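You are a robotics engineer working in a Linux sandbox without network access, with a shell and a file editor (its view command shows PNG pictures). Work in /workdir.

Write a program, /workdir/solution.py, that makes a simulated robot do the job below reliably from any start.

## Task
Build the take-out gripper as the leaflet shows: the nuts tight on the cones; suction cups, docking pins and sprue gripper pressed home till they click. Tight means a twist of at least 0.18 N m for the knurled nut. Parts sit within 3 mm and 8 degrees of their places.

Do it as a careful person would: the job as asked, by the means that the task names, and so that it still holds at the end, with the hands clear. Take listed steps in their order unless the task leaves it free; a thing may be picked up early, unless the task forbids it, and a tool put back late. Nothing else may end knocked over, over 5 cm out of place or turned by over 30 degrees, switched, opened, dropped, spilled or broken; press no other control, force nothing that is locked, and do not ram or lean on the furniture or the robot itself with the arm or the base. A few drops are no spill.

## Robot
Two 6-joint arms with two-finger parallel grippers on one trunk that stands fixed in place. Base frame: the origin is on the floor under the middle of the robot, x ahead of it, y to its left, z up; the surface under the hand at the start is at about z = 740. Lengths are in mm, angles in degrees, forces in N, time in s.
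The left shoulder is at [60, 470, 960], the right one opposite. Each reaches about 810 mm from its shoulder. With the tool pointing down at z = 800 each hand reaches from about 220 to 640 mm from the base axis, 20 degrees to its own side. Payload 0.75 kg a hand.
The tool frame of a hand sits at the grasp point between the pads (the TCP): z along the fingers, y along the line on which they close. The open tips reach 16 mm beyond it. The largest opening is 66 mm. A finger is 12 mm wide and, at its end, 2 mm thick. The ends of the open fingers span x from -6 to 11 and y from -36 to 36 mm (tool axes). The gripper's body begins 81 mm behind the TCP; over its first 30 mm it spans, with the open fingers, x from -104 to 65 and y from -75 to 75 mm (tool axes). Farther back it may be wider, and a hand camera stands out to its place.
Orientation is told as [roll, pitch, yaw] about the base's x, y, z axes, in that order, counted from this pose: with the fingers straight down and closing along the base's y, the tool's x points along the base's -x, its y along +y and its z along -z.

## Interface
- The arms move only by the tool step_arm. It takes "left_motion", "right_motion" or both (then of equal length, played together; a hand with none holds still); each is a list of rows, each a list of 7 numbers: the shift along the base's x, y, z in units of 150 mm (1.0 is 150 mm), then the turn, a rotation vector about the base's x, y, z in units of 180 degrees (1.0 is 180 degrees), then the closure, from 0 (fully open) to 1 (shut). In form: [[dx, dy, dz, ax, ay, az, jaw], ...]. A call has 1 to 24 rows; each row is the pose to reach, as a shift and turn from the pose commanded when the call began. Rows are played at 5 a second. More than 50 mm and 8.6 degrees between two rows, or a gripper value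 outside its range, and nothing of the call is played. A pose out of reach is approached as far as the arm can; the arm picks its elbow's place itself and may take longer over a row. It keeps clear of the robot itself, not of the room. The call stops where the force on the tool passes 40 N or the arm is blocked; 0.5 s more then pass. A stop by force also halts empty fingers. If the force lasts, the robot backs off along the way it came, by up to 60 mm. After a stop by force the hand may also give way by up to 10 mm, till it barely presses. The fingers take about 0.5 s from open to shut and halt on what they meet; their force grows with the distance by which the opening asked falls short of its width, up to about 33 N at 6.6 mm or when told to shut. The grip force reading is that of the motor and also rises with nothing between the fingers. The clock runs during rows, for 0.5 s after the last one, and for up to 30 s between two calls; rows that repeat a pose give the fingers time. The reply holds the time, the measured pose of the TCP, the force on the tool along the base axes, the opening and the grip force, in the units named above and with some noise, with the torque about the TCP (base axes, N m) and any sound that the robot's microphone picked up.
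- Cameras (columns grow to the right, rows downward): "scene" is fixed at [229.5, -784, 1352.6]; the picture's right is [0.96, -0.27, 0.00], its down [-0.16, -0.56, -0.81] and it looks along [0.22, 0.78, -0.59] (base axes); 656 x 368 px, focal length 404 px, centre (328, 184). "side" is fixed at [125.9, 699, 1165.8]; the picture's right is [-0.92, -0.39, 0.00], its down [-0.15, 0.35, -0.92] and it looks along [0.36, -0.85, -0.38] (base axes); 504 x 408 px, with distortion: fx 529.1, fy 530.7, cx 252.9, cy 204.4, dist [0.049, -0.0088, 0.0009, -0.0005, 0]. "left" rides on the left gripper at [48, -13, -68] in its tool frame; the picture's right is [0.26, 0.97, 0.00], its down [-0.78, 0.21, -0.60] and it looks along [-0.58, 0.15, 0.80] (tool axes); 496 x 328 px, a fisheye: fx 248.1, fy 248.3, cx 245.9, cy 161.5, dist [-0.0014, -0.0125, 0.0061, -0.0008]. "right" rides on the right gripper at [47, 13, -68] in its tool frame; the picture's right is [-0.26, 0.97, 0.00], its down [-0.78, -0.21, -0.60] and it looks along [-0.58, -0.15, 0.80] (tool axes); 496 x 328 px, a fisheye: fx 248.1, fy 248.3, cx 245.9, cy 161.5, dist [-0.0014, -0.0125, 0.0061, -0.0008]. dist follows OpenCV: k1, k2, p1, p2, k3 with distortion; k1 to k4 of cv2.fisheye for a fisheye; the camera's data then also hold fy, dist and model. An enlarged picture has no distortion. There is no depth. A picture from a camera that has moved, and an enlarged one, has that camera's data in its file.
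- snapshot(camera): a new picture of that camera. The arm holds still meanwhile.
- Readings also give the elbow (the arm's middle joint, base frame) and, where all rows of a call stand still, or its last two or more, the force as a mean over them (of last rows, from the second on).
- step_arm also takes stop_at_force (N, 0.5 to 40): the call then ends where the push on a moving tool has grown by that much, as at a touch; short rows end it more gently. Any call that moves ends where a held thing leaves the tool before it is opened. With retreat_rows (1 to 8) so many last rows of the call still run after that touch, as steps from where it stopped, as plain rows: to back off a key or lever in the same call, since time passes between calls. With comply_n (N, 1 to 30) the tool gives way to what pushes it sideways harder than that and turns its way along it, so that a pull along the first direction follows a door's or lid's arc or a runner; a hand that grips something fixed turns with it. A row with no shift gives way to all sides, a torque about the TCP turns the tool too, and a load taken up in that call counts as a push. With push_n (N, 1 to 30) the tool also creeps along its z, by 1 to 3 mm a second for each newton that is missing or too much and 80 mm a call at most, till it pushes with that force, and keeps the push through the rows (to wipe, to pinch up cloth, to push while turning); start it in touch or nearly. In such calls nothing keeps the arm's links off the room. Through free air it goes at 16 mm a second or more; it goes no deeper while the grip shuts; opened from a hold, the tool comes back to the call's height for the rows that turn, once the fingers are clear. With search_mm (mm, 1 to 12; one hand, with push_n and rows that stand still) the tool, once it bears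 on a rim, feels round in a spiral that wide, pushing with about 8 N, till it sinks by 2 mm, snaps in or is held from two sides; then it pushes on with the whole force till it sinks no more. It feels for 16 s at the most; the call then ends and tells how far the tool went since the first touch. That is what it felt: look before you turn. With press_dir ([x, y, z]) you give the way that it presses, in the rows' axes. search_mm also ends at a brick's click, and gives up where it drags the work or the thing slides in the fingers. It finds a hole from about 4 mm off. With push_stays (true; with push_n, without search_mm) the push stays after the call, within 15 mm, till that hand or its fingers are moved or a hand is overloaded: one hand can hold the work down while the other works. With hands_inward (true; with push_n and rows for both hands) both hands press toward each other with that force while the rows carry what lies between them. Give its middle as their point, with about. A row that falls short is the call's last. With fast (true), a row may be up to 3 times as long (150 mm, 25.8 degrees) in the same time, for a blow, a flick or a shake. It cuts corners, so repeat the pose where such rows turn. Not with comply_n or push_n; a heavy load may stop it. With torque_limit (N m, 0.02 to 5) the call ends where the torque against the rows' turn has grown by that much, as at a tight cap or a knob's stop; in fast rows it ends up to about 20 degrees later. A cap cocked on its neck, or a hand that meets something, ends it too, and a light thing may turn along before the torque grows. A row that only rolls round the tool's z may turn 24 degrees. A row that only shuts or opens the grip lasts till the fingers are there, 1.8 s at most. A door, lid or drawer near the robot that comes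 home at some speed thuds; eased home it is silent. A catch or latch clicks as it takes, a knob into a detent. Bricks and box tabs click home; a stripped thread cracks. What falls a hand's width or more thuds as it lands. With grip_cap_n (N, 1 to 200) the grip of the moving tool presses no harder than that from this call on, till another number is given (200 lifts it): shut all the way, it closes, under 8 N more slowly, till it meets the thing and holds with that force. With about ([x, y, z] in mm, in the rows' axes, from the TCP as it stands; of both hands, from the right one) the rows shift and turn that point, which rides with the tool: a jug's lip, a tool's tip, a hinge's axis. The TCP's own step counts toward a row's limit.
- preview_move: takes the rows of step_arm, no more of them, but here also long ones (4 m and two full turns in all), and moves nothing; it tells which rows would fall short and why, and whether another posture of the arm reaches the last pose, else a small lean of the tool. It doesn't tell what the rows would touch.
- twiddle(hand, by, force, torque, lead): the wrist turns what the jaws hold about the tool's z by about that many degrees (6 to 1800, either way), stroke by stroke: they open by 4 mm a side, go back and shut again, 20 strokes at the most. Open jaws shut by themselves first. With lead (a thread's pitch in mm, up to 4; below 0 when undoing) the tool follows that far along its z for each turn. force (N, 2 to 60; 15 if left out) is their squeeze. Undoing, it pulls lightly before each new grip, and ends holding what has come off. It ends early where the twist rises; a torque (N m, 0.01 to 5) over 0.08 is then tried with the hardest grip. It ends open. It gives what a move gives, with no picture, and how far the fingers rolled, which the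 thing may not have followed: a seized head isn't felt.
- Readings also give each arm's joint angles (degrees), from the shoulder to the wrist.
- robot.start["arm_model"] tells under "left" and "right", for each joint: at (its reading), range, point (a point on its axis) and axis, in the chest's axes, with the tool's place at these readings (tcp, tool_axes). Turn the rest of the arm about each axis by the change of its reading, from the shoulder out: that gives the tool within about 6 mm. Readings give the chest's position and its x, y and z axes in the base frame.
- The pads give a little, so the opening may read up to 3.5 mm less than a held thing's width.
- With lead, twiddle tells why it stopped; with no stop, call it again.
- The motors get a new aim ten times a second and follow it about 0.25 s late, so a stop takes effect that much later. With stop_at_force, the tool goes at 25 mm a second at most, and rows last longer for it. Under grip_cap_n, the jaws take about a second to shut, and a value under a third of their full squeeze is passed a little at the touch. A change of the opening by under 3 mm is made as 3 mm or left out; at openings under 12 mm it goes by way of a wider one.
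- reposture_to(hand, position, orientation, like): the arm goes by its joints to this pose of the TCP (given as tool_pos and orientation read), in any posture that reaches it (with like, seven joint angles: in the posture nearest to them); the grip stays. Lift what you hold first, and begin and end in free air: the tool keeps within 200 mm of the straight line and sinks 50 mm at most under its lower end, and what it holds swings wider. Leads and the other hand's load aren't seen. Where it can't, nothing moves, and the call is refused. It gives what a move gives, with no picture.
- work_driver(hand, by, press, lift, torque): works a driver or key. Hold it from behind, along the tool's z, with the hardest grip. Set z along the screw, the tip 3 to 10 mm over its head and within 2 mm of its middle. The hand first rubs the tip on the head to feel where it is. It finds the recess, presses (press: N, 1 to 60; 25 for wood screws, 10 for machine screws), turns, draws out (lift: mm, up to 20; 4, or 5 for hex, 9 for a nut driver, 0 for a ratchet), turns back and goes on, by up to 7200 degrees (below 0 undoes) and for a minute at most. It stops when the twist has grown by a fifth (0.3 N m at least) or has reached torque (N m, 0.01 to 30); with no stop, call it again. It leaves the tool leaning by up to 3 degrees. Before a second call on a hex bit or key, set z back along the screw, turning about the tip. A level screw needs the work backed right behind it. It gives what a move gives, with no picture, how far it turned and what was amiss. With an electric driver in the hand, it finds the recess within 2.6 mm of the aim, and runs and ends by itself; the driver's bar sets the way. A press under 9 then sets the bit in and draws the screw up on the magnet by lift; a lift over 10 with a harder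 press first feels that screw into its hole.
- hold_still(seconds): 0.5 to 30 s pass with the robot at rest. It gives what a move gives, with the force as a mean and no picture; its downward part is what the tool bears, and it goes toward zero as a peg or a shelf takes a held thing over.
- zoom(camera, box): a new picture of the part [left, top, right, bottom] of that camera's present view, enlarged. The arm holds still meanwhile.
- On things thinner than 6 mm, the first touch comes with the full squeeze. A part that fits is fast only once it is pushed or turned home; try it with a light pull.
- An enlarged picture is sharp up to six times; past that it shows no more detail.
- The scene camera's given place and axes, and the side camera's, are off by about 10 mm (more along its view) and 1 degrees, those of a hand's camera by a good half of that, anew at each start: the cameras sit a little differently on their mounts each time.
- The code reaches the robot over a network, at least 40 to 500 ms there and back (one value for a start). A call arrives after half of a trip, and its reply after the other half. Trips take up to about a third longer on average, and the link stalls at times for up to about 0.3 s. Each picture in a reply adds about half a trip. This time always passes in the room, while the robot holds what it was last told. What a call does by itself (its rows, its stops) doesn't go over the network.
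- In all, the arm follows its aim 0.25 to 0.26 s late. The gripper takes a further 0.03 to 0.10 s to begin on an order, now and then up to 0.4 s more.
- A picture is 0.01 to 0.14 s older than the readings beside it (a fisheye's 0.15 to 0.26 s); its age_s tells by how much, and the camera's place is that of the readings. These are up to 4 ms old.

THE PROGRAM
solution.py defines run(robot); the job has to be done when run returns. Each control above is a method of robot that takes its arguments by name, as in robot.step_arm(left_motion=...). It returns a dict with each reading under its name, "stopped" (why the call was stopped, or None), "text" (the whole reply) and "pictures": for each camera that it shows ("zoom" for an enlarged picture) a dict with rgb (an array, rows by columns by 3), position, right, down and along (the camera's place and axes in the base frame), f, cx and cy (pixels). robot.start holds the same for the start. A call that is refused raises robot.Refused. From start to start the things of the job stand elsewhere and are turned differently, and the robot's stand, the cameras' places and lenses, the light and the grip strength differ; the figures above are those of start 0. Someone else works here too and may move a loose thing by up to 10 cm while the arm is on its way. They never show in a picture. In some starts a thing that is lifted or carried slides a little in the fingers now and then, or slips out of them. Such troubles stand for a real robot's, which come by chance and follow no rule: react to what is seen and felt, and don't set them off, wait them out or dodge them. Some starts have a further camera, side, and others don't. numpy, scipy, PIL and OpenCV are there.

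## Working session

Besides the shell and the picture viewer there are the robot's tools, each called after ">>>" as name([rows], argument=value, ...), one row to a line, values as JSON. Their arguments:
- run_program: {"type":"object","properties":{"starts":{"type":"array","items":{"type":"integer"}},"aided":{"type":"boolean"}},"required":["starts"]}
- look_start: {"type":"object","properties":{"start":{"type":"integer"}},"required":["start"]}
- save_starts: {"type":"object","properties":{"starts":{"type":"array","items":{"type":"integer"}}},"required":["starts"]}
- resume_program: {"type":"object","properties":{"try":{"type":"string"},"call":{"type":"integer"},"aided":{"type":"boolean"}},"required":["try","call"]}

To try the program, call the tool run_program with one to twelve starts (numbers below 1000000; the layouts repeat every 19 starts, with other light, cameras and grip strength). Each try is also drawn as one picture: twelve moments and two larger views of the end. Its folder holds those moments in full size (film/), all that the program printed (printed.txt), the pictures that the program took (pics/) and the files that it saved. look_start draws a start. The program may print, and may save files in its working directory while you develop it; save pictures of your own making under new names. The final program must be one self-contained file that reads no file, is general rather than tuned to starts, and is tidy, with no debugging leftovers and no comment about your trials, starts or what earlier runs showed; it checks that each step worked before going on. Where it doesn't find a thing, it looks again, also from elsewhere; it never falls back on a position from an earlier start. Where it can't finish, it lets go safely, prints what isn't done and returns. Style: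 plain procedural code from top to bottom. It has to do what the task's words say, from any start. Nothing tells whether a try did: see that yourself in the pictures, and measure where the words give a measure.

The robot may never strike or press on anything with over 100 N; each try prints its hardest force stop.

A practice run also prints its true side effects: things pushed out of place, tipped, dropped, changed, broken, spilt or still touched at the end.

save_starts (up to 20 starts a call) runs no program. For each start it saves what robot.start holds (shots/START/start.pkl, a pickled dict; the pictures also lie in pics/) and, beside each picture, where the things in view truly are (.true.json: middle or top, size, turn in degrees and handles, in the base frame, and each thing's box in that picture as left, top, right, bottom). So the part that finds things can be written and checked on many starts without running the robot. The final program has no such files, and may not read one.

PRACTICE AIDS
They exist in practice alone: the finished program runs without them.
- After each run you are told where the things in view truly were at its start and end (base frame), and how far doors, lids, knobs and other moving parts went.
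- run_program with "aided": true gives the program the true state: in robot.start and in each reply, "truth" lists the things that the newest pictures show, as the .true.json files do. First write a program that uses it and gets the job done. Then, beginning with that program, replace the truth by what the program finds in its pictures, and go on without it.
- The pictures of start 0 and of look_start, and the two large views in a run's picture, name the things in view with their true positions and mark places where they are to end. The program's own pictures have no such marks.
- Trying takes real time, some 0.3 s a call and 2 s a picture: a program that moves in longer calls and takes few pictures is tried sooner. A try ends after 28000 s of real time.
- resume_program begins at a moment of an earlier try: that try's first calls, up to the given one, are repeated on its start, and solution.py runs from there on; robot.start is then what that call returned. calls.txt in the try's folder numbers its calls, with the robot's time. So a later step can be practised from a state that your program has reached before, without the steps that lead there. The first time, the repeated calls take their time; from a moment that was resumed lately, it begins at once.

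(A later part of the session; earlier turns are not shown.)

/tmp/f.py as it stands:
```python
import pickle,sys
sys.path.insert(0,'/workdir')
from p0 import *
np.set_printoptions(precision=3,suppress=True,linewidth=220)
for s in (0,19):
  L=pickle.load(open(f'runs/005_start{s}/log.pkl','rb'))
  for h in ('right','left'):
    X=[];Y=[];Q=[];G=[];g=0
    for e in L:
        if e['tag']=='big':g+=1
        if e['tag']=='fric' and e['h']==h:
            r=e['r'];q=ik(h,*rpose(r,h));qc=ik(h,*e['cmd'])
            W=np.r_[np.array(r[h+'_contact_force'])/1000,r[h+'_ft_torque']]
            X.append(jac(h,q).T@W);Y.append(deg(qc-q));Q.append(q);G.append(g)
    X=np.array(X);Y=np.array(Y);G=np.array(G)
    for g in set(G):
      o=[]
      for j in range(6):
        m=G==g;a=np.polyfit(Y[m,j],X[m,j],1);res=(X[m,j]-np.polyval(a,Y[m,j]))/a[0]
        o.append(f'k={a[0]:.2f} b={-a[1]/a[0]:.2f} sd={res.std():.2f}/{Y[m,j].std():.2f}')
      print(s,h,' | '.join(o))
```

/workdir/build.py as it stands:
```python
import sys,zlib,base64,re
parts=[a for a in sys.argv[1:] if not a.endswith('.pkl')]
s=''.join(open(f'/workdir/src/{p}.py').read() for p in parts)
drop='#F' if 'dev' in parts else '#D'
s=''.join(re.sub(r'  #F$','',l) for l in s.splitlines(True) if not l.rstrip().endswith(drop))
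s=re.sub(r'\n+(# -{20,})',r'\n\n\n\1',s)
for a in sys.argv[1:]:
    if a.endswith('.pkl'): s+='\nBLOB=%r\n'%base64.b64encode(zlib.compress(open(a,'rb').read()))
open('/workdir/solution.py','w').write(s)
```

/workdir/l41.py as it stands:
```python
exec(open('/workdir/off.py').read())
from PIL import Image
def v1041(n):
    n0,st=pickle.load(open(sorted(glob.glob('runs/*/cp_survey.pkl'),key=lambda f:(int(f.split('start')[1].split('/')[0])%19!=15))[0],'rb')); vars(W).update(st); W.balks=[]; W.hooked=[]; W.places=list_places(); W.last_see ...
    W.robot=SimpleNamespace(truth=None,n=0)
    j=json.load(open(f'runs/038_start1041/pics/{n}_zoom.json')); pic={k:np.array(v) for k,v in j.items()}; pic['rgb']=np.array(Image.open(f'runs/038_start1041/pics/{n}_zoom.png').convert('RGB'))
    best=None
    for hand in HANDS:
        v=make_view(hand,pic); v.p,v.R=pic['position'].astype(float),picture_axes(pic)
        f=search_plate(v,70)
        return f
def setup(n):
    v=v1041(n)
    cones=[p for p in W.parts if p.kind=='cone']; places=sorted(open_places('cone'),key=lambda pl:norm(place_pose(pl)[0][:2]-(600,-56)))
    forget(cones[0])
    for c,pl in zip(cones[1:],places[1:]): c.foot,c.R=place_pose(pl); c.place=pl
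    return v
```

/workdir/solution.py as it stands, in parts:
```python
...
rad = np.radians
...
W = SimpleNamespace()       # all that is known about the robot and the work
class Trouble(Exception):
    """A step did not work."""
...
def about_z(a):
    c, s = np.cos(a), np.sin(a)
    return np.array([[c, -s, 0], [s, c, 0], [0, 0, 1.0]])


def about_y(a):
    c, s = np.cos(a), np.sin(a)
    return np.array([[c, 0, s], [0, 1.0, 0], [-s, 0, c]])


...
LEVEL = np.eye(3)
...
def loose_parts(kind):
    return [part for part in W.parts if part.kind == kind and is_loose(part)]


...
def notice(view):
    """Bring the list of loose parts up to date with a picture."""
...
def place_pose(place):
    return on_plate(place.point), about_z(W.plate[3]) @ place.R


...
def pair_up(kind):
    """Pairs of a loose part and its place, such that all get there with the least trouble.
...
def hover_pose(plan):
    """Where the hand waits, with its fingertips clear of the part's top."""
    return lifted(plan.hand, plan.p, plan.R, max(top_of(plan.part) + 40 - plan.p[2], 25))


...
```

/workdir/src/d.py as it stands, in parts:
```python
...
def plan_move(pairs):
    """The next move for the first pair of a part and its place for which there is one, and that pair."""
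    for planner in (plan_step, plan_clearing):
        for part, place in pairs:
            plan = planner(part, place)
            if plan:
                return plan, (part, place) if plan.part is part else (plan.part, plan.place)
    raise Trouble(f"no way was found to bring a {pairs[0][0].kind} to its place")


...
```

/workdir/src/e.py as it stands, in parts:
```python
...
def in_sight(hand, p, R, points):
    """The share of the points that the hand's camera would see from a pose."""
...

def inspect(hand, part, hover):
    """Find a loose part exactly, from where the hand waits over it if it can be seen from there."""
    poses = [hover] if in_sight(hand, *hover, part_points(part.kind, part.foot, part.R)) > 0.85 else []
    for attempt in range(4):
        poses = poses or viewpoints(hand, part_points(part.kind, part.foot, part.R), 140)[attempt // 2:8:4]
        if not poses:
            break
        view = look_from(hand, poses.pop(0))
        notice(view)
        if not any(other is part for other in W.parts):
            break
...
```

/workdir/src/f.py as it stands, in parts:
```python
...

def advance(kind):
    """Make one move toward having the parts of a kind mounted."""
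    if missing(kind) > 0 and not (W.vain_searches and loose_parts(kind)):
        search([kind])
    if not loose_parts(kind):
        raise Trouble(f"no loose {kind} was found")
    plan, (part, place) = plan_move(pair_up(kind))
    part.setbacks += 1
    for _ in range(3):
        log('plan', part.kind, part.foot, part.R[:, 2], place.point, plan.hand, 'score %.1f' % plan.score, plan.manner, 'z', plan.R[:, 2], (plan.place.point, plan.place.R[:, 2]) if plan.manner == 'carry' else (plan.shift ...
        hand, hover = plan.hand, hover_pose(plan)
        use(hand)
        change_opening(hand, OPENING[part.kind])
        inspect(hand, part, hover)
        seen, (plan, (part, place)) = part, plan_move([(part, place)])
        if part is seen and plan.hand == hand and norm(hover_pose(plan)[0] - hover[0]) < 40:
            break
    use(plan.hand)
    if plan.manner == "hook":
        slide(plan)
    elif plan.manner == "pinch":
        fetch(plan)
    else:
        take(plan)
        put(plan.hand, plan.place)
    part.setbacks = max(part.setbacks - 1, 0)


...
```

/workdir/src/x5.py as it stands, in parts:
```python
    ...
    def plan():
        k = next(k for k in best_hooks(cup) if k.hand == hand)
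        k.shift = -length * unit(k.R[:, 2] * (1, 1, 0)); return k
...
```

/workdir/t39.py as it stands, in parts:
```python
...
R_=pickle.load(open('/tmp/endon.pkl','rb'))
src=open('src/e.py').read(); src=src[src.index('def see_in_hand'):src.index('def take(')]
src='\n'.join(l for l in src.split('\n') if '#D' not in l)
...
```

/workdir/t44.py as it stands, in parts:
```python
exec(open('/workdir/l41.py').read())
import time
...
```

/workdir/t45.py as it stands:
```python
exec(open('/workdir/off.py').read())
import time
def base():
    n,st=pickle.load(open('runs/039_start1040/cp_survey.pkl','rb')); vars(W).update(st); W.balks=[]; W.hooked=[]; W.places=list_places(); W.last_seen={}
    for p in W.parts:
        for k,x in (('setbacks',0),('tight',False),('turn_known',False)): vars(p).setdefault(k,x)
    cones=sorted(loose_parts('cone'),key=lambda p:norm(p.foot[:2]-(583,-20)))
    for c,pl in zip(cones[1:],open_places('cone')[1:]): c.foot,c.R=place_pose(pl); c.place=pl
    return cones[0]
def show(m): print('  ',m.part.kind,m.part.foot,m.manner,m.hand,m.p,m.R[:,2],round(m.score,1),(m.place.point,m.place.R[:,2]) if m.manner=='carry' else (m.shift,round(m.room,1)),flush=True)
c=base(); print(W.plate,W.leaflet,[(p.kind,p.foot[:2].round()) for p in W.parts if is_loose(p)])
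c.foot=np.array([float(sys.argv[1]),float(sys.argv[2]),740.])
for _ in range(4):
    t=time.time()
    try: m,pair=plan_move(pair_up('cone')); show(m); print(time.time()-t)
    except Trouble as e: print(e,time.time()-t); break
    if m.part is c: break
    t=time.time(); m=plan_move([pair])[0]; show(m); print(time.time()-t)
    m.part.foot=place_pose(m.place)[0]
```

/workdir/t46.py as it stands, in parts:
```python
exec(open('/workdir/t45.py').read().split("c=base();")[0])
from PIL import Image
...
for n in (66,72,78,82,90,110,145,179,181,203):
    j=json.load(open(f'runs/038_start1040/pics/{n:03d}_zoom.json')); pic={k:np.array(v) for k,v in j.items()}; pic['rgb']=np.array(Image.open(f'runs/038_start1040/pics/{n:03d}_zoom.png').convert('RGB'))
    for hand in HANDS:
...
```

```bash
cd /workdir && python3 - <<'EOF'
s=open('src/f.py').read()
old='''def advance(kind):
'''
new='''def choose_move(kind):
    """The next move for a part of a kind; where there seems to be none, the parts get a closer look first."""
    try:
        return plan_move(pair_up(kind))
    except Trouble:
        for part in [part for part in loose_parts(kind) if not part.setbacks]:
            hand, part.setbacks = "left" if part.foot[1] > 0 else "right", 1
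            use(hand)
            inspect(hand, part)
        raise


def advance(kind):
'''
s=s.replace(old,new).replace("    plan, (part, place) = plan_move(pair_up(kind))\n","    plan, (part, place) = choose_move(kind)\n")
open('src/f.py','w').write(s)
s=open('src/e.py').read()
s=s.replace("def inspect(hand, part, hover):","def inspect(hand, part, hover=None):").replace("poses = [hover] if in_sight(hand, *hover,","poses = [hover] if hover and in_sight(hand, *hover,")
open('src/e.py','w').write(s)
EOF
cat > t47.py <<'EOF'
exec(open('/workdir/t45.py').read().split("c=base();")[0])
exec(open('/workdir/l41.py').read().split('\n',1)[1])
use=lambda h:None; change_opening=lambda h,o:print('   opening',o)
def take(plan): show(plan); W.cur=plan.part
def put(hand,place): W.cur.foot,W.cur.R=place_pose(place)
fetch=slide=show
if sys.argv[1]=='a':
    c=base(); W.vain_searches=0; c.foot=np.array([489.6,-63.9,758.]); c.R=about_z(rad(-84))@about_y(rad(90))
    def inspect(hand,part,hover=None): print('   inspect',hand,part.kind,hover is not None)
    for _ in range(2):
        t=time.time()
        try: advance('cone')
        except Trouble as e: print(e)
        print(time.time()-t,flush=True)
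else:
    v=setup(238); notice(v); c=loose_parts('cone')[0]; keep=dict(vars(W)); v2=v1041(236); vars(W).update(keep); W.vain_searches=0
    for p in W.parts:
        for k,x in (('setbacks',0),('tight',False)): vars(p).setdefault(k,x)
    c.R=LEVEL; c.foot[2]=W.plate[2]
    def look_from(hand,pose): print('   look',c.foot,c.R[:,2]); return v2
    try: inspect('right',c); print('ok',c.foot,c.R[:,2])
    except Trouble as e: print(e)
    advance('cone')
    def plan_move(pairs): raise Trouble('none')
    c.setbacks=0; c.foot=np.array([601.6,-25.6,811.3]); c.R=about_y(np.pi)
    try: advance('cone')
    except Trouble as e: print(e,c.setbacks)
EOF
(timeout 110 python3 t47.py a > t47a.out 2>&1 & timeout 100 python3 t47.py b; wait); cat t47a.out; python3 build.py a b b2 c d e f; python3 chk.py | grep -v shadow; grep -n -E "#D|#F|[^.]log\(|say\(|shot\(|truth|dbg|pickle|open\(|checkpoint|ONLY|BLOB" solution.py; diff old/final_v11.py solution.py | head -150
```

```text
   look [601.6 -25.6 789.3] [0. 0. 1.]
   look [601.5 -25.7 811.3] [ 0.  0. -1.]
ok [601.5 -25.7 811.3] [ 0.  0. -1.]
   opening 45.0
   look [601.5 -25.7 811.3] [ 0.  0. -1.]
   look [601.5 -25.7 811.3] [ 0.  0. -1.]
   cone [601.5 -25.7 811.3] carry right [597.5 -32.6 808.2] [ 0.3  0.6 -0.7] -5.7 (array([-150.,  180.,  -32.]), array([0.5, 0.9, 0. ]))
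   look [601.6 -25.6 811.3] [ 0.  0. -1.]
   look [601.6 -25.6 811.3] [ 0.  0. -1.]
none 1
   opening 38.0
   inspect right cup True
   cup [ 465.2 -134.3  740. ] carry right [ 467.2 -132.6  766. ] [ 0.  0. -1.] -0.3 (array([-150.,    0.,  -50.]), array([0., 0., 1.]))
29.37693166732788
   opening 45.0
   inspect right cone True
   cone [489.6 -63.9 758. ] pinch right [ 473.8 -127.1  755.4] [ 0.2  0.7 -0.7] 1.7 (array([-13.9, -42.8,   0. ]), np.float64(-2.0))
2.248748540878296
unused top ['run']
attrs never read set()
lines 2468 longest [120, 120, 120, 119, 119, 119, 119, 119] over120 0
[]
881a882,885
> def blends_in(kind, floor):
>     return kind == "cone" and floor > RACK_FLOOR + 5
> 
> 
896,897c900,902
<     if best and best.share > 0.3 and best.like.seen > 0.45 and best.like.inside > 0.5 and best.like.rim < 0.3:
<         return right_way_round(view, best) if kind in RODS and has_fallen(best) else best
---
>     if best and best.share > 0.3 and best.like.seen > 0.45 and best.like.inside > 0.5:
>         if best.like.rim < 0.3 or blends_in(kind, floor_of(best)):
>             return right_way_round(view, best) if kind in RODS and has_fallen(best) else best
939a945,968
> def cone_on_plate(view):
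>     """The plate is as white as a cone, so a cone that rests on it is found by its outline and its bore alone."""
>     light = np.where(view.free, cv2.GaussianBlur(np.log(view.light), (0, 0), 0.8), np.nan)
> 
>     def rate(middle, R, span):
>         foot = middle - R @ middle_of("cone") * (1, 1, 0) + foot_over_floor("cone", R) * UP
>         end = foot + BULK["cone"][1] * R[:, 2] * ((view.p - foot) @ R[:, 2] > 0)
>         rims = part_outline("cone", view.p, foot, R)[:2], circle(end, INNER_RIMS["cone"][0], 24, R)[:2]
>         X, tangent = (np.vstack(x)[::2] for x in zip(*rims))
>         normal = 1.5 * unit(project(view, X + tangent)[0] - project(view, X)[0])[:, ::-1] * [1, -1]
>         shifts = np.array([(x, y, 0) for x in np.arange(-span, span, 1.5) for y in np.arange(-span, span, 1.5)])
>         uv = project(view, X + shifts[:, None])[0]
>         step = np.nan_to_num(np.abs(sample(light, uv + normal) - sample(light, uv - normal)))
>         scores = np.tanh(step / 0.12).mean(1)
>         return scores.max(), foot + shifts[scores.argmax()], R
> 
>     tiles = [on_plate(np.array([x, y, 0])) for x in (-45, 0, 45) for y in (-96, -48, 0, 48, 96)]
>     guesses = [rate(tile, R, 24) for tile in tiles if in_picture(view, *project(view, tile), -40)
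>                for R in rest_axes((0, *REST_TILTS["cone"]))]
>     score, foot, R = max(guesses, key=lambda guess: guess[0], default=(0, None, None))
>     fit = fit_resting(view, "cone", foot, R, 3) if score > 0.88 else None
>     return fit if fit and fit.share > 0.55 else None
> 
> 
969c998
<             for fit in filter(None, fits):
---
>             for fit in filter(None, [cone_on_plate(clear)] if blends_in(kind, floor) else fits):
1657a1687,1715
> def plan_step(part, place):
>     """The next move of a part toward a place; None if there is none."""
>     plan = is_covered(part) and (plan_fetch(part) or plan_slide(part))
>     if has_fallen(part):
>         return plan or plan_righting(part) or plan_fetch(part) or plan_slide(part)
>     return plan or plan_standing(part, place)
> 
> 
> def plan_clearing(part, place):
>     """A move that sets aside a neighbour which bars the way to a part; None if that would not help."""
>     def apart(point):
>         return norm((point - part.foot)[:2])
> 
>     near = [other for other in W.parts if other is not part and is_loose(other) and can_slide(other)]
>     near = sorted((other for other in near if apart(other.foot) < 130), key=lambda other: apart(other.foot))[:3]
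>     for group in [[other] for other in near] + [near] * (len(near) > 1):
>         parts, W.parts = W.parts, [other for other in W.parts if all(other is not one for one in group)]
>         helps = plan_step(part, place)
>         W.parts = parts
>         for other in group if helps else ():
>             spots = table_places(other, REST_TILTS[other.kind][:1] if has_fallen(other) else (0,))
>             spots, memo = [spot for spot in spots if apart(place_pose(spot)[0]) > 170][:24], {}
>             for least in (TIGHT, BARELY):
>                 plan = best_plan(plan_transfer(other, spot, least, memo) for spot in spots)
>                 if plan:
>                     return plan
>     return None
> 
> 
1660,1667c1718,1722
<     for part, place in pairs:
<         plan = is_covered(part) and (plan_fetch(part) or plan_slide(part))
<         if has_fallen(part):
<             plan = plan or plan_righting(part) or plan_fetch(part) or plan_slide(part)
<         else:
<             plan = plan or plan_standing(part, place)
<         if plan:
<             return plan, (part, place)
---
>     for planner in (plan_step, plan_clearing):
>         for part, place in pairs:
>             plan = planner(part, place)
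>             if plan:
>                 return plan, (part, place) if plan.part is part else (plan.part, plan.place)
1803a1859,1861
>     if blends_in(part.kind, floor_of(part)):
>         other = cone_on_plate(view)
>         return other if other and other.R[:, 2] @ part.R[:, 2] < 0.9 else None
1817c1875
< def inspect(hand, part, hover):
---
> def inspect(hand, part, hover=None):
1819c1877
<     poses = [hover] if in_sight(hand, *hover, part_points(part.kind, part.foot, part.R)) > 0.85 else []
---
>     poses = [hover] if hover and in_sight(hand, *hover, part_points(part.kind, part.foot, part.R)) > 0.85 else []
2278a2337,2348
> def choose_move(kind):
>     """The next move for a part of a kind; where there seems to be none, the parts get a closer look first."""
>     try:
>         return plan_move(pair_up(kind))
>     except Trouble:
>         for part in [part for part in loose_parts(kind) if not part.setbacks]:
>             hand, part.setbacks = "left" if part.foot[1] > 0 else "right", 1
>             use(hand)
>             inspect(hand, part)
>         raise
> 
> 
2285c2355
<     plan, (part, place) = plan_move(pair_up(kind))
---
>     plan, (part, place) = choose_move(kind)
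2290c2360
<         change_opening(hand, OPENING[kind])
---
>         change_opening(hand, OPENING[part.kind])
2292,2293c2362,2363
<         plan = plan_move([(part, place)])[0]
<         if plan.hand == hand and norm(hover_pose(plan)[0] - hover[0]) < 40:
---
>         seen, (plan, (part, place)) = part, plan_move([(part, place)])
>         if part is seen and plan.hand == hand and norm(hover_pose(plan)[0] - hover[0]) < 40:
```

```bash
cd /workdir && python3 - <<'EOF'
s=open('src/f.py').read()
s=s.replace('''        hand, hover = plan.hand, hover_pose(plan)
''','''        hand, hover, inspected = plan.hand, hover_pose(plan), part
''').replace('''        seen, (plan, (part, place)) = part, plan_move([(part, place)])
        if part is seen and''','''        plan, (part, place) = plan_move([(part, place)])
        if part is inspected and''')
open('src/f.py','w').write(s)
s=open('src/b2.py').read()
s=s.replace('''        shifts = np.array([(x, y, 0) for x in np.arange(-span, span, 1.5) for y in np.arange(-span, span, 1.5)])
''','').replace('''np.nan)

    def rate(middle, R, span):
        foot = middle -''','''np.nan)
    shifts = np.array([(x, y, 0) for x in np.arange(-24, 24, 1.5) for y in np.arange(-24, 24, 1.5)])

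    def rate(tile, R):
        foot = tile -''').replace('rate(tile, R, 24) for','rate(tile, R) for')
open('src/b2.py','w').write(s)
s=open('src/d.py').read()
s=s.replace('''    """The next move for the first pair of a part and its place for which there is one, and that pair."""''','''    """The next move for the first pair of a part and its place for which there is one, and the pair that it serves."""''')
open('src/d.py','w').write(s)
EOF
timeout 100 python3 t47.py b | tail -5; python3 build.py a b b2 c d e f; python3 chk.py | grep -v shadow; grep -n -E "#D|#F|[^.]log\(|say\(|shot\(|truth|dbg|pickle|open\(|checkpoint|ONLY|BLOB" solution.py; cp solution.py old/final_v12.py; rm -rf old/src_v12; cp -r src old/src_v12; sed -n '/^def choose_move/,/^def put_away/p' solution.py; python3 -c "import solution"
```

```text
   look [601.5 -25.7 811.3] [ 0.  0. -1.]
   cone [601.5 -25.7 811.3] carry right [597.5 -32.6 808.2] [ 0.3  0.6 -0.7] -5.7 (array([-150.,  180.,  -32.]), array([0.5, 0.9, 0. ]))
   look [601.6 -25.6 811.3] [ 0.  0. -1.]
   look [601.6 -25.6 811.3] [ 0.  0. -1.]
none 1
unused top ['run']
attrs never read set()
lines 2468 longest [120, 120, 120, 119, 119, 119, 119, 119] over120 0
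[]
def choose_move(kind):
    """The next move for a part of a kind; where there seems to be none, the parts get a closer look first."""
    try:
        return plan_move(pair_up(kind))
    except Trouble:
        for part in [part for part in loose_parts(kind) if not part.setbacks]:
            hand, part.setbacks = "left" if part.foot[1] > 0 else "right", 1
            use(hand)
            inspect(hand, part)
        raise


def advance(kind):
    """Make one move toward having the parts of a kind mounted."""
    if missing(kind) > 0 and not (W.vain_searches and loose_parts(kind)):
        search([kind])
    if not loose_parts(kind):
        raise Trouble(f"no loose {kind} was found")
    plan, (part, place) = choose_move(kind)
    part.setbacks += 1
    for _ in range(3):
        hand, hover, inspected = plan.hand, hover_pose(plan), part
        use(hand)
        change_opening(hand, OPENING[part.kind])
        inspect(hand, part, hover)
        plan, (part, place) = plan_move([(part, place)])
        if part is inspected and plan.hand == hand and norm(hover_pose(plan)[0] - hover[0]) < 40:
            break
    use(plan.hand)
    if plan.manner == "hook":
        slide(plan)
    elif plan.manner == "pinch":
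        fetch(plan)
    else:
        take(plan)
        put(plan.hand, plan.place)
    part.setbacks = max(part.setbacks - 1, 0)


def put_away(hand):
```

>>> run_program(starts=[1048,1049,1050,1051,1052,1053,1054,1055,1056,1057])

```text
start 1048: the program ran to its end; ended at 2008 s after 1028 calls; force stops 0; side effects: none; picture: runs/040_start1048/film.png
truly, at the start (base frame, mm): stand-off cone middle [412.0, 290.0, 751.0], turned 104.0 degrees; stand-off cone middle [392.0, -89.0, 751.0], turned 42.0 degrees; stand-off cone middle [659.0, 273.0, 751.0], turned 78.0 degrees; stand-off cone middle [614.0, 63.0, 751.0], turned -69.0 degrees; knurled nut middle [401.0, 201.0, 747.0], turned -132.0 degrees; suction cup middle [461.0, -209.0, 753.0], turned 97.0 degrees; knurled nut middle [416.0, 44.0, 747.0], turned 92.0 degrees; suction cup middle [484.0, -371.0, 753.0], turned 27.0 degrees; knurled nut middle [347.0, -9.0, 747.0], turned -147.0 degrees; suction cup middle [320.0, -113.0, 753.0], turned 120.0 degrees; knurled nut middle [564.0, 158.0, 747.0], turned 67.0 degrees; suction cup middle [618.0, -141.0, 753.0], turned 150.0 degrees; docking pin middle [370.0, -140.0, 786.0], turned -90.0 degrees; docking pin middle [370.0, -200.0, 786.0], turned -90.0 degrees; sprue gripper middle [641.0, -278.0, 780.0], turned 104.0 degrees
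truly, at the end (base frame, mm): stand-off cone middle [547.0, -16.0, 801.0], turned -101.0 degrees; stand-off cone middle [547.0, -103.0, 801.0], turned 134.0 degrees; stand-off cone middle [463.0, -17.0, 801.0], turned 48.0 degrees; stand-off cone middle [463.0, -104.0, 801.0], turned -48.0 degrees; knurled nut middle [547.0, -17.0, 819.0], turned -68.0 degrees; suction cup middle [463.0, -17.0, 849.0], turned 76.0 degrees; knurled nut middle [547.0, -104.0, 819.0], turned 105.0 degrees; suction cup middle [463.0, -104.0, 849.0], turned 52.0 degrees; knurled nut middle [463.0, -104.0, 819.0], turned 112.0 degrees; suction cup middle [547.0, -17.0, 849.0], turned -146.0 degrees; knurled nut middle [463.0, -17.0, 819.0], turned 18.0 degrees; suction cup middle [547.0, -104.0, 849.0], turned 175.0 degrees; docking pin middle [505.0, 40.0, 819.0], turned -73.0 degrees; docking pin middle [506.0, -160.0, 819.0], turned -97.0 degrees; sprue gripper middle [505.0, -60.0, 818.0], turned 90.0 degrees
The take-out gripper is built.

start 1049: the program ran to its end; ended at 1478 s after 898 calls; force stops 0; side effects: none; picture: runs/040_start1049/film.png
truly, at the start (base frame, mm): stand-off cone middle [458.0, 188.0, 751.0], turned 76.0 degrees; stand-off cone middle [264.0, 92.0, 751.0], turned -52.0 degrees; stand-off cone middle [381.0, 213.0, 751.0], turned -10.0 degrees; stand-off cone middle [600.0, 186.0, 751.0], turned -89.0 degrees; knurled nut middle [357.0, 131.0, 747.0], turned 118.0 degrees; suction cup middle [356.0, -15.0, 753.0], turned 0.0 degrees; knurled nut middle [298.0, -3.0, 747.0], turned -54.0 degrees; suction cup middle [462.0, -386.0, 753.0], turned -97.0 degrees; knurled nut middle [412.0, 78.0, 747.0], turned -115.0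 degrees; suction cup middle [534.0, -254.0, 753.0], turned 87.0 degrees; knurled nut middle [571.0, 4.0, 747.0], turned -172.0 degrees; suction cup middle [376.0, -338.0, 753.0], turned 142.0 degrees; docking pin middle [320.0, -140.0, 786.0], turned -90.0 degrees; docking pin middle [320.0, -200.0, 786.0], turned -90.0 degrees; sprue gripper middle [472.0, -292.0, 780.0], turned -98.0 degrees; leaflet middle [748.0, -104.0, 873.0], turned -84.0 degrees
truly, at the end (base frame, mm): stand-off cone middle [413.0, -104.0, 801.0], turned -54.0 degrees; stand-off cone middle [497.0, -103.0, 801.0], turned -133.0 degrees; stand-off cone middle [413.0, -16.0, 801.0], turned -20.0 degrees; stand-off cone middle [497.0, -17.0, 801.0], turned -120.0 degrees; knurled nut middle [497.0, -104.0, 819.0], turned 83.0 degrees; suction cup middle [413.0, -17.0, 849.0], turned 37.0 degrees; knurled nut middle [413.0, -103.0, 819.0], turned -116.0 degrees; suction cup middle [413.0, -103.0, 849.0], turned -64.0 degrees; knurled nut middle [413.0, -17.0, 819.0], turned -133.0 degrees; suction cup middle [497.0, -16.0, 849.0], turned 138.0 degrees; knurled nut middle [497.0, -16.0, 819.0], turned 169.0 degrees; suction cup middle [497.0, -103.0, 849.0], turned 105.0 degrees; docking pin middle [455.0, 40.0, 819.0], turned -50.0 degrees; docking pin middle [456.0, -159.0, 819.0], turned -88.0 degrees; sprue gripper middle [455.0, -60.0, 818.0], turned -89.0 degrees
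The take-out gripper is built.

start 1050: the program ran to its end; ended at 2193 s after 981 calls; force stops 0; side effects: none; picture: runs/040_start1050/film.png
truly, at the start (base frame, mm): stand-off cone middle [474.0, 215.0, 751.0], turned 16.0 degrees; stand-off cone middle [424.0, 317.0, 751.0], turned -24.0 degrees; stand-off cone middle [353.0, 241.0, 751.0], turned 56.0 degrees; stand-off cone middle [331.0, 22.0, 751.0], turned 104.0 degrees; knurled nut middle [295.0, 93.0, 747.0], turned 128.0 degrees; suction cup middle [469.0, -330.0, 753.0], turned -94.0 degrees; knurled nut middle [383.0, 144.0, 747.0], turned 13.0 degrees; suction cup middle [519.0, -321.0, 753.0], turned -108.0 degrees; knurled nut middle [547.0, 173.0, 747.0], turned 74.0 degrees; suction cup middle [495.0, -162.0, 753.0], turned 79.0 degrees; knurled nut middle [594.0, 88.0, 747.0], turned -180.0 degrees; suction cup middle [565.0, -38.0, 753.0], turned 126.0 degrees; docking pin middle [320.0, -90.0, 786.0], turned -90.0 degrees; docking pin middle [320.0, -150.0, 786.0], turned -90.0 degrees; sprue gripper middle [352.0, -251.0, 780.0], turned -70.0 degrees
truly, at the end (base frame, mm): stand-off cone middle [497.0, 33.0, 801.0], turned -5.0 degrees; stand-off cone middle [413.0, -53.0, 801.0], turned 4.0 degrees; stand-off cone middle [413.0, 33.0, 801.0], turned 156.0 degrees; stand-off cone middle [497.0, -53.0, 801.0], turned 94.0 degrees; knurled nut middle [497.0, -54.0, 819.0], turned 46.0 degrees; suction cup middle [413.0, -54.0, 849.0], turned -70.0 degrees; knurled nut middle [413.0, 33.0, 819.0], turned -137.0 degrees; suction cup middle [413.0, 33.0, 849.0], turned -61.0 degrees; knurled nut middle [497.0, 33.0, 819.0], turned 27.0 degrees;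 suction cup middle [497.0, -54.0, 849.0], turned 41.0 degrees; knurled nut middle [413.0, -54.0, 819.0], turned 37.0 degrees; suction cup middle [497.0, 33.0, 849.0], turned 130.0 degrees; docking pin middle [456.0, 89.0, 819.0], turned -65.0 degrees; docking pin middle [456.0, -110.0, 819.0], turned -103.0 degrees; sprue gripper middle [455.0, -10.0, 818.0], turned -94.0 degrees
The take-out gripper is built.

start 1051: the program ran to its end; ended at 1817 s after 778 calls; force stops 0; side effects: none; picture: runs/040_start1051/film.png
truly, at the start (base frame, mm): stand-off cone middle [359.0, 166.0, 751.0], turned 100.0 degrees; stand-off cone middle [457.0, -206.0, 751.0], turned 0.0 degrees; stand-off cone middle [206.0, 59.0, 751.0], turned 174.0 degrees; stand-off cone middle [457.0, -67.0, 751.0], turned 150.0 degrees; knurled nut middle [294.0, 247.0, 747.0], turned -146.0 degrees; suction cup middle [454.0, -425.0, 753.0], turned -175.0 degrees; knurled nut middle [471.0, 167.0, 747.0], turned -77.0 degrees; suction cup middle [312.0, -384.0, 753.0], turned 54.0 degrees; knurled nut middle [222.0, -35.0, 747.0], turned 8.0 degrees; suction cup middle [304.0, 26.0, 753.0], turned -1.0 degrees; knurled nut middle [222.0, 183.0, 747.0], turned -5.0 degrees; suction cup middle [273.0, -228.0, 753.0], turned 1.0 degrees; docking pin middle [220.0, -190.0, 786.0], turned -90.0 degrees; docking pin middle [220.0, -250.0, 786.0], turned -90.0 degrees; sprue gripper middle [371.0, -272.0, 780.0], turned -78.0 degrees; leaflet middle [641.0, -153.0, 873.0], turned -95.0 degrees
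truly, at the end (base frame, mm): stand-off cone middle [313.0, -67.0, 801.0], turned 80.0 degrees; stand-off cone middle [397.0, -153.0, 801.0], turned 39.0 degrees; stand-off cone middle [397.0, -67.0, 801.0], turned -76.0 degrees; stand-off cone middle [313.0, -153.0, 801.0], turned -152.0 degrees; knurled nut middle [397.0, -66.0, 819.0], turned -78.0 degrees; suction cup middle [397.0, -153.0, 849.0], turned -134.0 degrees; knurled nut middle [313.0, -66.0, 819.0], turned 179.0 degrees; suction cup middle [313.0, -153.0, 849.0], turned 81.0 degrees; knurled nut middle [397.0, -153.0, 819.0], turned -157.0 degrees; suction cup middle [313.0, -66.0, 849.0], turned 23.0 degrees; knurled nut middle [313.0, -154.0, 819.0], turned 64.0 degrees; suction cup middle [288.0, -131.0, 755.0], turned 101.0 degrees; docking pin middle [220.0, -190.0, 786.0], turned -90.0 degrees; docking pin middle [220.0, -250.0, 786.0], turned -90.0 degrees; sprue gripper middle [355.0, -110.0, 818.0], turned -90.0 degrees
Stopped: no way was found to bring a cup to its place.
Not done: 1 suction cup(s) to press home, 2 docking pin(s) to press home.

start 1052: the program ran to its end; ended at 2338 s after 1272 calls; force stops 0; side effects: none; picture: runs/040_start1052/film.png
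truly, at the start (base frame, mm): stand-off cone middle [577.0, 243.0, 751.0], turned 127.0 degrees; stand-off cone middle [709.0, 384.0, 751.0], turned 117.0 degrees; stand-off cone middle [494.0, 273.0, 751.0], turned -32.0 degrees; stand-off cone middle [643.0, 139.0, 751.0], turned -12.0 degrees; knurled nut middle [457.0, 333.0, 747.0], turned 162.0 degrees; suction cup middle [625.0, -125.0, 753.0], turned 62.0 degrees; knurled nut middle [519.0, 365.0, 747.0], turned -180.0 degrees; suction cup middle [530.0, -81.0, 753.0], turned -85.0 degrees; knurled nut middle [551.0, 477.0, 747.0], turned -177.0 degrees; suction cup middle [571.0, -256.0, 753.0], turned 21.0 degrees; knurled nut middle [368.0, 10.0, 747.0], turned -72.0 degrees; suction cup middle [473.0, -178.0, 753.0], turned 98.0 degrees; docking pin middle [420.0, 10.0, 786.0], turned -90.0 degrees; docking pin middle [420.0, -50.0, 786.0], turned -90.0 degrees; sprue gripper middle [594.0, -58.0, 780.0], turned -167.0 degrees
truly, at the end (base frame, mm): stand-off cone middle [513.0, 47.0, 801.0], turned 167.0 degrees; stand-off cone middle [597.0, 134.0, 801.0], turned 86.0 degrees; stand-off cone middle [513.0, 133.0, 801.0], turned 88.0 degrees; stand-off cone middle [597.0, 47.0, 801.0], turned 66.0 degrees; knurled nut middle [513.0, 133.0, 819.0], turned -109.0 degrees; suction cup middle [513.0, 46.0, 849.0], turned 127.0 degrees; knurled nut middle [597.0, 46.0, 819.0], turned -11.0 degrees; suction cup middle [597.0, 46.0, 849.0], turned -152.0 degrees; knurled nut middle [513.0, 46.0, 819.0], turned 123.0 degrees; suction cup middle [513.0, 133.0, 849.0], turned 14.0 degrees; knurled nut middle [597.0, 133.0, 819.0], turned -90.0 degrees; suction cup middle [597.0, 133.0, 849.0], turned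 -4.0 degrees; docking pin middle [557.0, 189.0, 819.0], turned -68.0 degrees; docking pin middle [555.0, -9.0, 819.0], turned -60.0 degrees; sprue gripper middle [555.0, 90.0, 818.0], turned 91.0 degrees
The take-out gripper is built.

start 1053: the program ran to its end; ended at 1700 s after 878 calls; force stops 0; side effects: none; picture: runs/040_start1053/film.png
truly, at the start (base frame, mm): stand-off cone middle [490.0, 152.0, 751.0], turned 1.0 degrees; stand-off cone middle [580.0, 208.0, 751.0], turned 108.0 degrees; stand-off cone middle [547.0, -39.0, 751.0], turned 152.0 degrees; stand-off cone middle [478.0, 59.0, 751.0], turned -4.0 degrees; knurled nut middle [332.0, 171.0, 747.0], turned 75.0 degrees; suction cup middle [570.0, -292.0, 753.0], turned -53.0 degrees; knurled nut middle [360.0, -38.0, 747.0], turned 35.0 degrees; suction cup middle [395.0, -362.0, 753.0], turned 84.0 degrees; knurled nut middle [407.0, 131.0, 747.0], turned -70.0 degrees; suction cup middle [514.0, -248.0, 753.0], turned 105.0 degrees; knurled nut middle [299.0, -110.0, 747.0], turned 45.0 degrees; suction cup middle [414.0, -308.0, 753.0], turned -146.0 degrees; docking pin middle [320.0, -190.0, 786.0], turned -90.0 degrees; docking pin middle [320.0, -250.0, 786.0], turned -90.0 degrees; sprue gripper middle [374.0, -102.0, 780.0], turned -147.0 degrees; leaflet middle [741.0, -80.0, 873.0], turned -91.0 degrees
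truly, at the end (base frame, mm): stand-off cone middle [413.0, -154.0, 801.0], turned -88.0 degrees; stand-off cone middle [497.0, -67.0, 801.0], turned 148.0 degrees; stand-off cone middle [497.0, -154.0, 801.0], turned -78.0 degrees; stand-off cone middle [413.0, -67.0, 801.0], turned -44.0 degrees; knurled nut middle [497.0, -66.0, 819.0], turned 170.0 degrees; suction cup middle [413.0, -66.0, 849.0], turned -35.0 degrees; knurled nut middle [497.0, -153.0, 819.0], turned 67.0 degrees; suction cup middle [497.0, -153.0, 849.0], turned 96.0 degrees; knurled nut middle [413.0, -66.0, 819.0], turned -135.0 degrees; suction cup middle [497.0, -67.0, 849.0], turned 45.0 degrees; knurled nut middle [413.0, -153.0, 819.0], turned 8.0 degrees; suction cup middle [413.0, -153.0, 849.0], turned -130.0 degrees; docking pin middle [455.0, -10.0, 819.0], turned -58.0 degrees; docking pin middle [455.0, -210.0, 819.0], turned -98.0 degrees; sprue gripper middle [455.0, -110.0, 818.0], turned -88.0 degrees
The take-out gripper is built.

start 1054: the program ran to its end; ended at 1885 s after 1044 calls; force stops 0; side effects: none; picture: runs/040_start1054/film.png
truly, at the start (base frame, mm): stand-off cone middle [398.0, 73.0, 751.0], turned -40.0 degrees; stand-off cone middle [346.0, 161.0, 751.0], turned 7.0 degrees; stand-off cone middle [423.0, 358.0, 751.0], turned 72.0 degrees; stand-off cone middle [478.0, 189.0, 751.0], turned -124.0 degrees; knurled nut middle [597.0, -109.0, 747.0], turned -126.0 degrees; suction cup middle [351.0, -72.0, 753.0], turned 30.0 degrees; knurled nut middle [419.0, 135.0, 747.0], turned -11.0 degrees; suction cup middle [477.0, -398.0, 753.0], turned 16.0 degrees; knurled nut middle [408.0, 209.0, 747.0], turned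 -37.0 degrees; suction cup middle [467.0, -246.0, 753.0], turned -136.0 degrees; knurled nut middle [592.0, 101.0, 747.0], turned -130.0 degrees; suction cup middle [587.0, -193.0, 753.0], turned -101.0 degrees; docking pin middle [370.0, -140.0, 786.0], turned -90.0 degrees; docking pin middle [370.0, -200.0, 786.0], turned -90.0 degrees; sprue gripper middle [328.0, 62.0, 780.0], turned -106.0 degrees
truly, at the end (base frame, mm): stand-off cone middle [547.0, -103.0, 801.0], turned 6.0 degrees; stand-off cone middle [463.0, -104.0, 801.0], turned 112.0 degrees; stand-off cone middle [547.0, -17.0, 801.0], turned -79.0 degrees; stand-off cone middle [463.0, -17.0, 801.0], turned -144.0 degrees; knurled nut middle [547.0, -104.0, 819.0], turned -100.0 degrees; suction cup middle [463.0, -17.0, 849.0], turned 57.0 degrees; knurled nut middle [463.0, -104.0, 819.0], turned 77.0 degrees; suction cup middle [463.0, -104.0, 849.0], turned 44.0 degrees; knurled nut middle [463.0, -17.0, 819.0], turned -136.0 degrees; suction cup middle [547.0, -104.0, 849.0], turned -138.0 degrees; knurled nut middle [547.0, -17.0, 819.0], turned -136.0 degrees; suction cup middle [547.0, -17.0, 849.0], turned -159.0 degrees; docking pin middle [505.0, 39.0, 819.0], turned -62.0 degrees; docking pin middle [506.0, -160.0, 819.0], turned -98.0 degrees; sprue gripper middle [505.0, -60.0, 818.0], turned -90.0 degrees
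The take-out gripper is built.

start 1055: the program ran to its end; ended at 1606 s after 855 calls; force stops 0; side effects: none; picture: runs/040_start1055/film.png
truly, at the start (base frame, mm): stand-off cone middle [277.0, 316.0, 751.0], turned -45.0 degrees; stand-off cone middle [283.0, 205.0, 751.0], turned -106.0 degrees; stand-off cone middle [375.0, 267.0, 751.0], turned -99.0 degrees; stand-off cone middle [263.0, 133.0, 751.0], turned 142.0 degrees; knurled nut middle [430.0, 172.0, 747.0], turned 158.0 degrees; suction cup middle [397.0, -183.0, 753.0], turned -32.0 degrees; knurled nut middle [470.0, -8.0, 747.0], turned -168.0 degrees; suction cup middle [235.0, -360.0, 753.0], turned 75.0 degrees; knurled nut middle [204.0, -36.0, 747.0], turned -51.0 degrees; suction cup middle [352.0, -261.0, 753.0], turned 160.0 degrees; knurled nut middle [458.0, 41.0, 747.0], turned -130.0 degrees; suction cup middle [473.0, -114.0, 753.0], turned -31.0 degrees; docking pin middle [220.0, -90.0, 786.0], turned -90.0 degrees; docking pin middle [220.0, -150.0, 786.0], turned -90.0 degrees; sprue gripper middle [207.0, 20.0, 780.0], turned -160.0 degrees; leaflet middle [639.0, 46.0, 873.0], turned -82.0 degrees
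truly, at the end (base frame, mm): stand-off cone middle [397.0, -54.0, 801.0], turned 35.0 degrees; stand-off cone middle [397.0, 33.0, 801.0], turned -56.0 degrees; stand-off cone middle [313.0, -54.0, 801.0], turned -132.0 degrees; stand-off cone middle [313.0, 33.0, 801.0], turned 121.0 degrees; knurled nut middle [397.0, 33.0, 819.0], turned 77.0 degrees; suction cup middle [397.0, -54.0, 849.0], turned -19.0 degrees; knurled nut middle [313.0, -54.0, 819.0], turned 25.0 degrees; suction cup middle [397.0, 33.0, 849.0], turned -123.0 degrees; knurled nut middle [397.0, -54.0, 819.0], turned 10.0 degrees; suction cup middle [313.0, 33.0, 849.0], turned -89.0 degrees; knurled nut middle [313.0, 33.0, 819.0], turned -34.0 degrees; suction cup middle [313.0, -54.0, 849.0], turned 0.0 degrees; docking pin middle [355.0, 90.0, 819.0], turned 158.0 degrees; docking pin middle [356.0, -110.0, 819.0], turned 140.0 degrees; sprue gripper middle [355.0, -10.0, 818.0], turned 87.0 degrees
The take-out gripper is built.

start 1056: the program ran to its end; ended at 1936 s after 1062 calls; force stops 0; side effects: none; picture: runs/040_start1056/film.png
truly, at the start (base frame, mm): stand-off cone middle [454.0, 183.0, 751.0], turned -74.0 degrees; stand-off cone middle [505.0, 267.0, 751.0], turned -165.0 degrees; stand-off cone middle [399.0, 258.0, 751.0], turned -99.0 degrees; stand-off cone middle [553.0, 173.0, 751.0], turned 130.0 degrees; knurled nut middle [369.0, 92.0, 747.0], turned -124.0 degrees; suction cup middle [460.0, -149.0, 753.0], turned -97.0 degrees; knurled nut middle [334.0, -20.0, 747.0], turned -70.0 degrees; suction cup middle [567.0, -163.0, 753.0], turned 16.0 degrees; knurled nut middle [608.0, 35.0, 747.0], turned 6.0 degrees;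 suction cup middle [518.0, -274.0, 753.0], turned 46.0 degrees; knurled nut middle [392.0, 188.0, 747.0], turned -7.0 degrees; suction cup middle [457.0, -331.0, 753.0], turned -69.0 degrees; docking pin middle [370.0, -90.0, 786.0], turned -90.0 degrees; docking pin middle [370.0, -150.0, 786.0], turned -90.0 degrees; sprue gripper middle [532.0, -335.0, 780.0], turned 169.0 degrees
truly, at the end (base frame, mm): stand-off cone middle [463.0, -54.0, 801.0], turned -66.0 degrees; stand-off cone middle [463.0, 33.0, 801.0], turned 174.0 degrees; stand-off cone middle [547.0, -53.0, 801.0], turned -142.0 degrees; stand-off cone middle [547.0, 33.0, 801.0], turned 119.0 degrees; knurled nut middle [547.0, -54.0, 819.0], turned -157.0 degrees; suction cup middle [547.0, -54.0, 849.0], turned -142.0 degrees; knurled nut middle [463.0, -54.0, 819.0], turned -94.0 degrees; suction cup middle [463.0, 33.0, 849.0], turned -4.0 degrees; knurled nut middle [547.0, 33.0, 819.0], turned -44.0 degrees; suction cup middle [547.0, 33.0, 849.0], turned -41.0 degrees; knurled nut middle [463.0, 33.0, 819.0], turned -88.0 degrees; suction cup middle [463.0, -54.0, 849.0], turned -39.0 degrees; docking pin middle [505.0, 89.0, 819.0], turned -72.0 degrees; docking pin middle [504.0, -110.0, 819.0], turned 28.0 degrees; sprue gripper middle [505.0, -10.0, 818.0], turned -91.0 degrees
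The take-out gripper is built.

start 1057: the program ran to its end; ended at 1645 s after 956 calls; force stops 0; side effects: none; picture: runs/040_start1057/film.png
truly, at the start (base frame, mm): stand-off cone middle [243.0, 16.0, 751.0], turned 115.0 degrees; stand-off cone middle [434.0, 181.0, 751.0], turned -31.0 degrees; stand-off cone middle [609.0, 166.0, 751.0], turned -116.0 degrees; stand-off cone middle [329.0, 168.0, 751.0], turned 10.0 degrees; knurled nut middle [526.0, 178.0, 747.0], turned 152.0 degrees; suction cup middle [523.0, -102.0, 753.0], turned -35.0 degrees; knurled nut middle [441.0, 123.0, 747.0], turned 44.0 degrees; suction cup middle [335.0, -232.0, 753.0], turned 32.0 degrees; knurled nut middle [228.0, -206.0, 747.0], turned -75.0 degrees; suction cup middle [367.0, -398.0, 753.0], turned -22.0 degrees; knurled nut middle [305.0, -7.0, 747.0], turned 64.0 degrees; suction cup middle [436.0, -253.0, 753.0], turned -154.0 degrees; docking pin middle [270.0, -140.0, 786.0], turned -90.0 degrees; docking pin middle [270.0, -200.0, 786.0], turned -90.0 degrees; sprue gripper middle [372.0, -309.0, 780.0], turned -130.0 degrees
truly, at the end (base frame, mm): stand-off cone middle [447.0, -103.0, 801.0], turned 164.0 degrees; stand-off cone middle [447.0, -17.0, 801.0], turned -42.0 degrees; stand-off cone middle [363.0, -104.0, 801.0], turned -145.0 degrees; stand-off cone middle [363.0, -16.0, 801.0], turned 140.0 degrees; knurled nut middle [363.0, -17.0, 819.0], turned 107.0 degrees; suction cup middle [447.0, -17.0, 849.0], turned 34.0 degrees; knurled nut middle [447.0, -17.0, 819.0], turned 21.0 degrees; suction cup middle [363.0, -17.0, 849.0], turned 48.0 degrees; knurled nut middle [363.0, -104.0, 819.0], turned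 -37.0 degrees; suction cup middle [447.0, -104.0, 849.0], turned 19.0 degrees; knurled nut middle [447.0, -104.0, 819.0], turned 77.0 degrees; suction cup middle [363.0, -104.0, 849.0], turned -133.0 degrees; docking pin middle [405.0, 40.0, 819.0], turned -127.0 degrees; docking pin middle [405.0, -160.0, 819.0], turned -102.0 degrees; sprue gripper middle [405.0, -60.0, 818.0], turned -86.0 degrees
The take-out gripper is built.
```

```bash
cd /workdir; cat mont.py | head -20; ls runs/040_start1051/pics/*.png | sed 's#.*/##; s/_zoom.png//' | sort -n | tail -32 | tr '\n' ' '; tail -12 runs/040_start1051/calls.txt | tr '\n' ';'; python3 - <<'EOF'
import glob,os,cv2,numpy as np
fs=sorted(glob.glob('runs/040_start1051/pics/*_zoom.png'),key=lambda f:int(os.path.basename(f).split('_')[0]))[-12:]
ims=[]
for f in fs:
    im=cv2.resize(cv2.imread(f),(372,372)); cv2.putText(im,os.path.basename(f)[:-9],(4,16),0,.55,(0,255,255),1); ims.append(im)
cv2.imwrite('v/a.png',np.vstack([np.hstack(ims[i:i+4]) for i in range(0,12,4)]))
EOF
```

```text
import sys,cv2,numpy as np
def mont(fs,out,cols=3,size=None,label=True):
    ims=[cv2.imread(f) if isinstance(f,str) else f for f in fs]
    if size: ims=[cv2.resize(i,(size,int(size*i.shape[0]/i.shape[1])),interpolation=cv2.INTER_AREA) for i in ims]
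    H=max(i.shape[0] for i in ims);W=max(i.shape[1] for i in ims)
    o=[]
    for f,i in zip(fs,ims):
        i=cv2.copyMakeBorder(i,0,H-i.shape[0]+2,0,W-i.shape[1]+2,0)
        if label and isinstance(f,str): cv2.putText(i,f.split('/')[-1][:-4],(3,14),0,0.45,(0,255,255),1)
        o.append(i)
    while len(o)%cols:o.append(o[0]*0)
    cv2.imwrite(out,np.vstack([np.hstack(o[k:k+cols]) for k in range(0,len(o),cols)]))
if __name__=='__main__':
    mont(sys.argv[3:],'v/a.png',int(sys.argv[1]),int(sys.argv[2]) or None)
649 651 673 676 687 691 693 695 698 701 703 705 707 709 711 713 718 729 731 752 757 767 769 786 788 798 802 827 829 831 833 835 767 1700.3 s zoom;768 1707.4 s step_arm;769 1707.9 s zoom;770 1713.5 s step_arm;771 1713.9 s zoom;772 1716.5 s reposture_to;773 1717.6 s reposture_to;774 1748.8 s reposture_to;775 1750.0 s reposture_to;776 1781.2 s reposture_to;777 1782.4 s reposture_to;778 1816.4 s step_arm;
```

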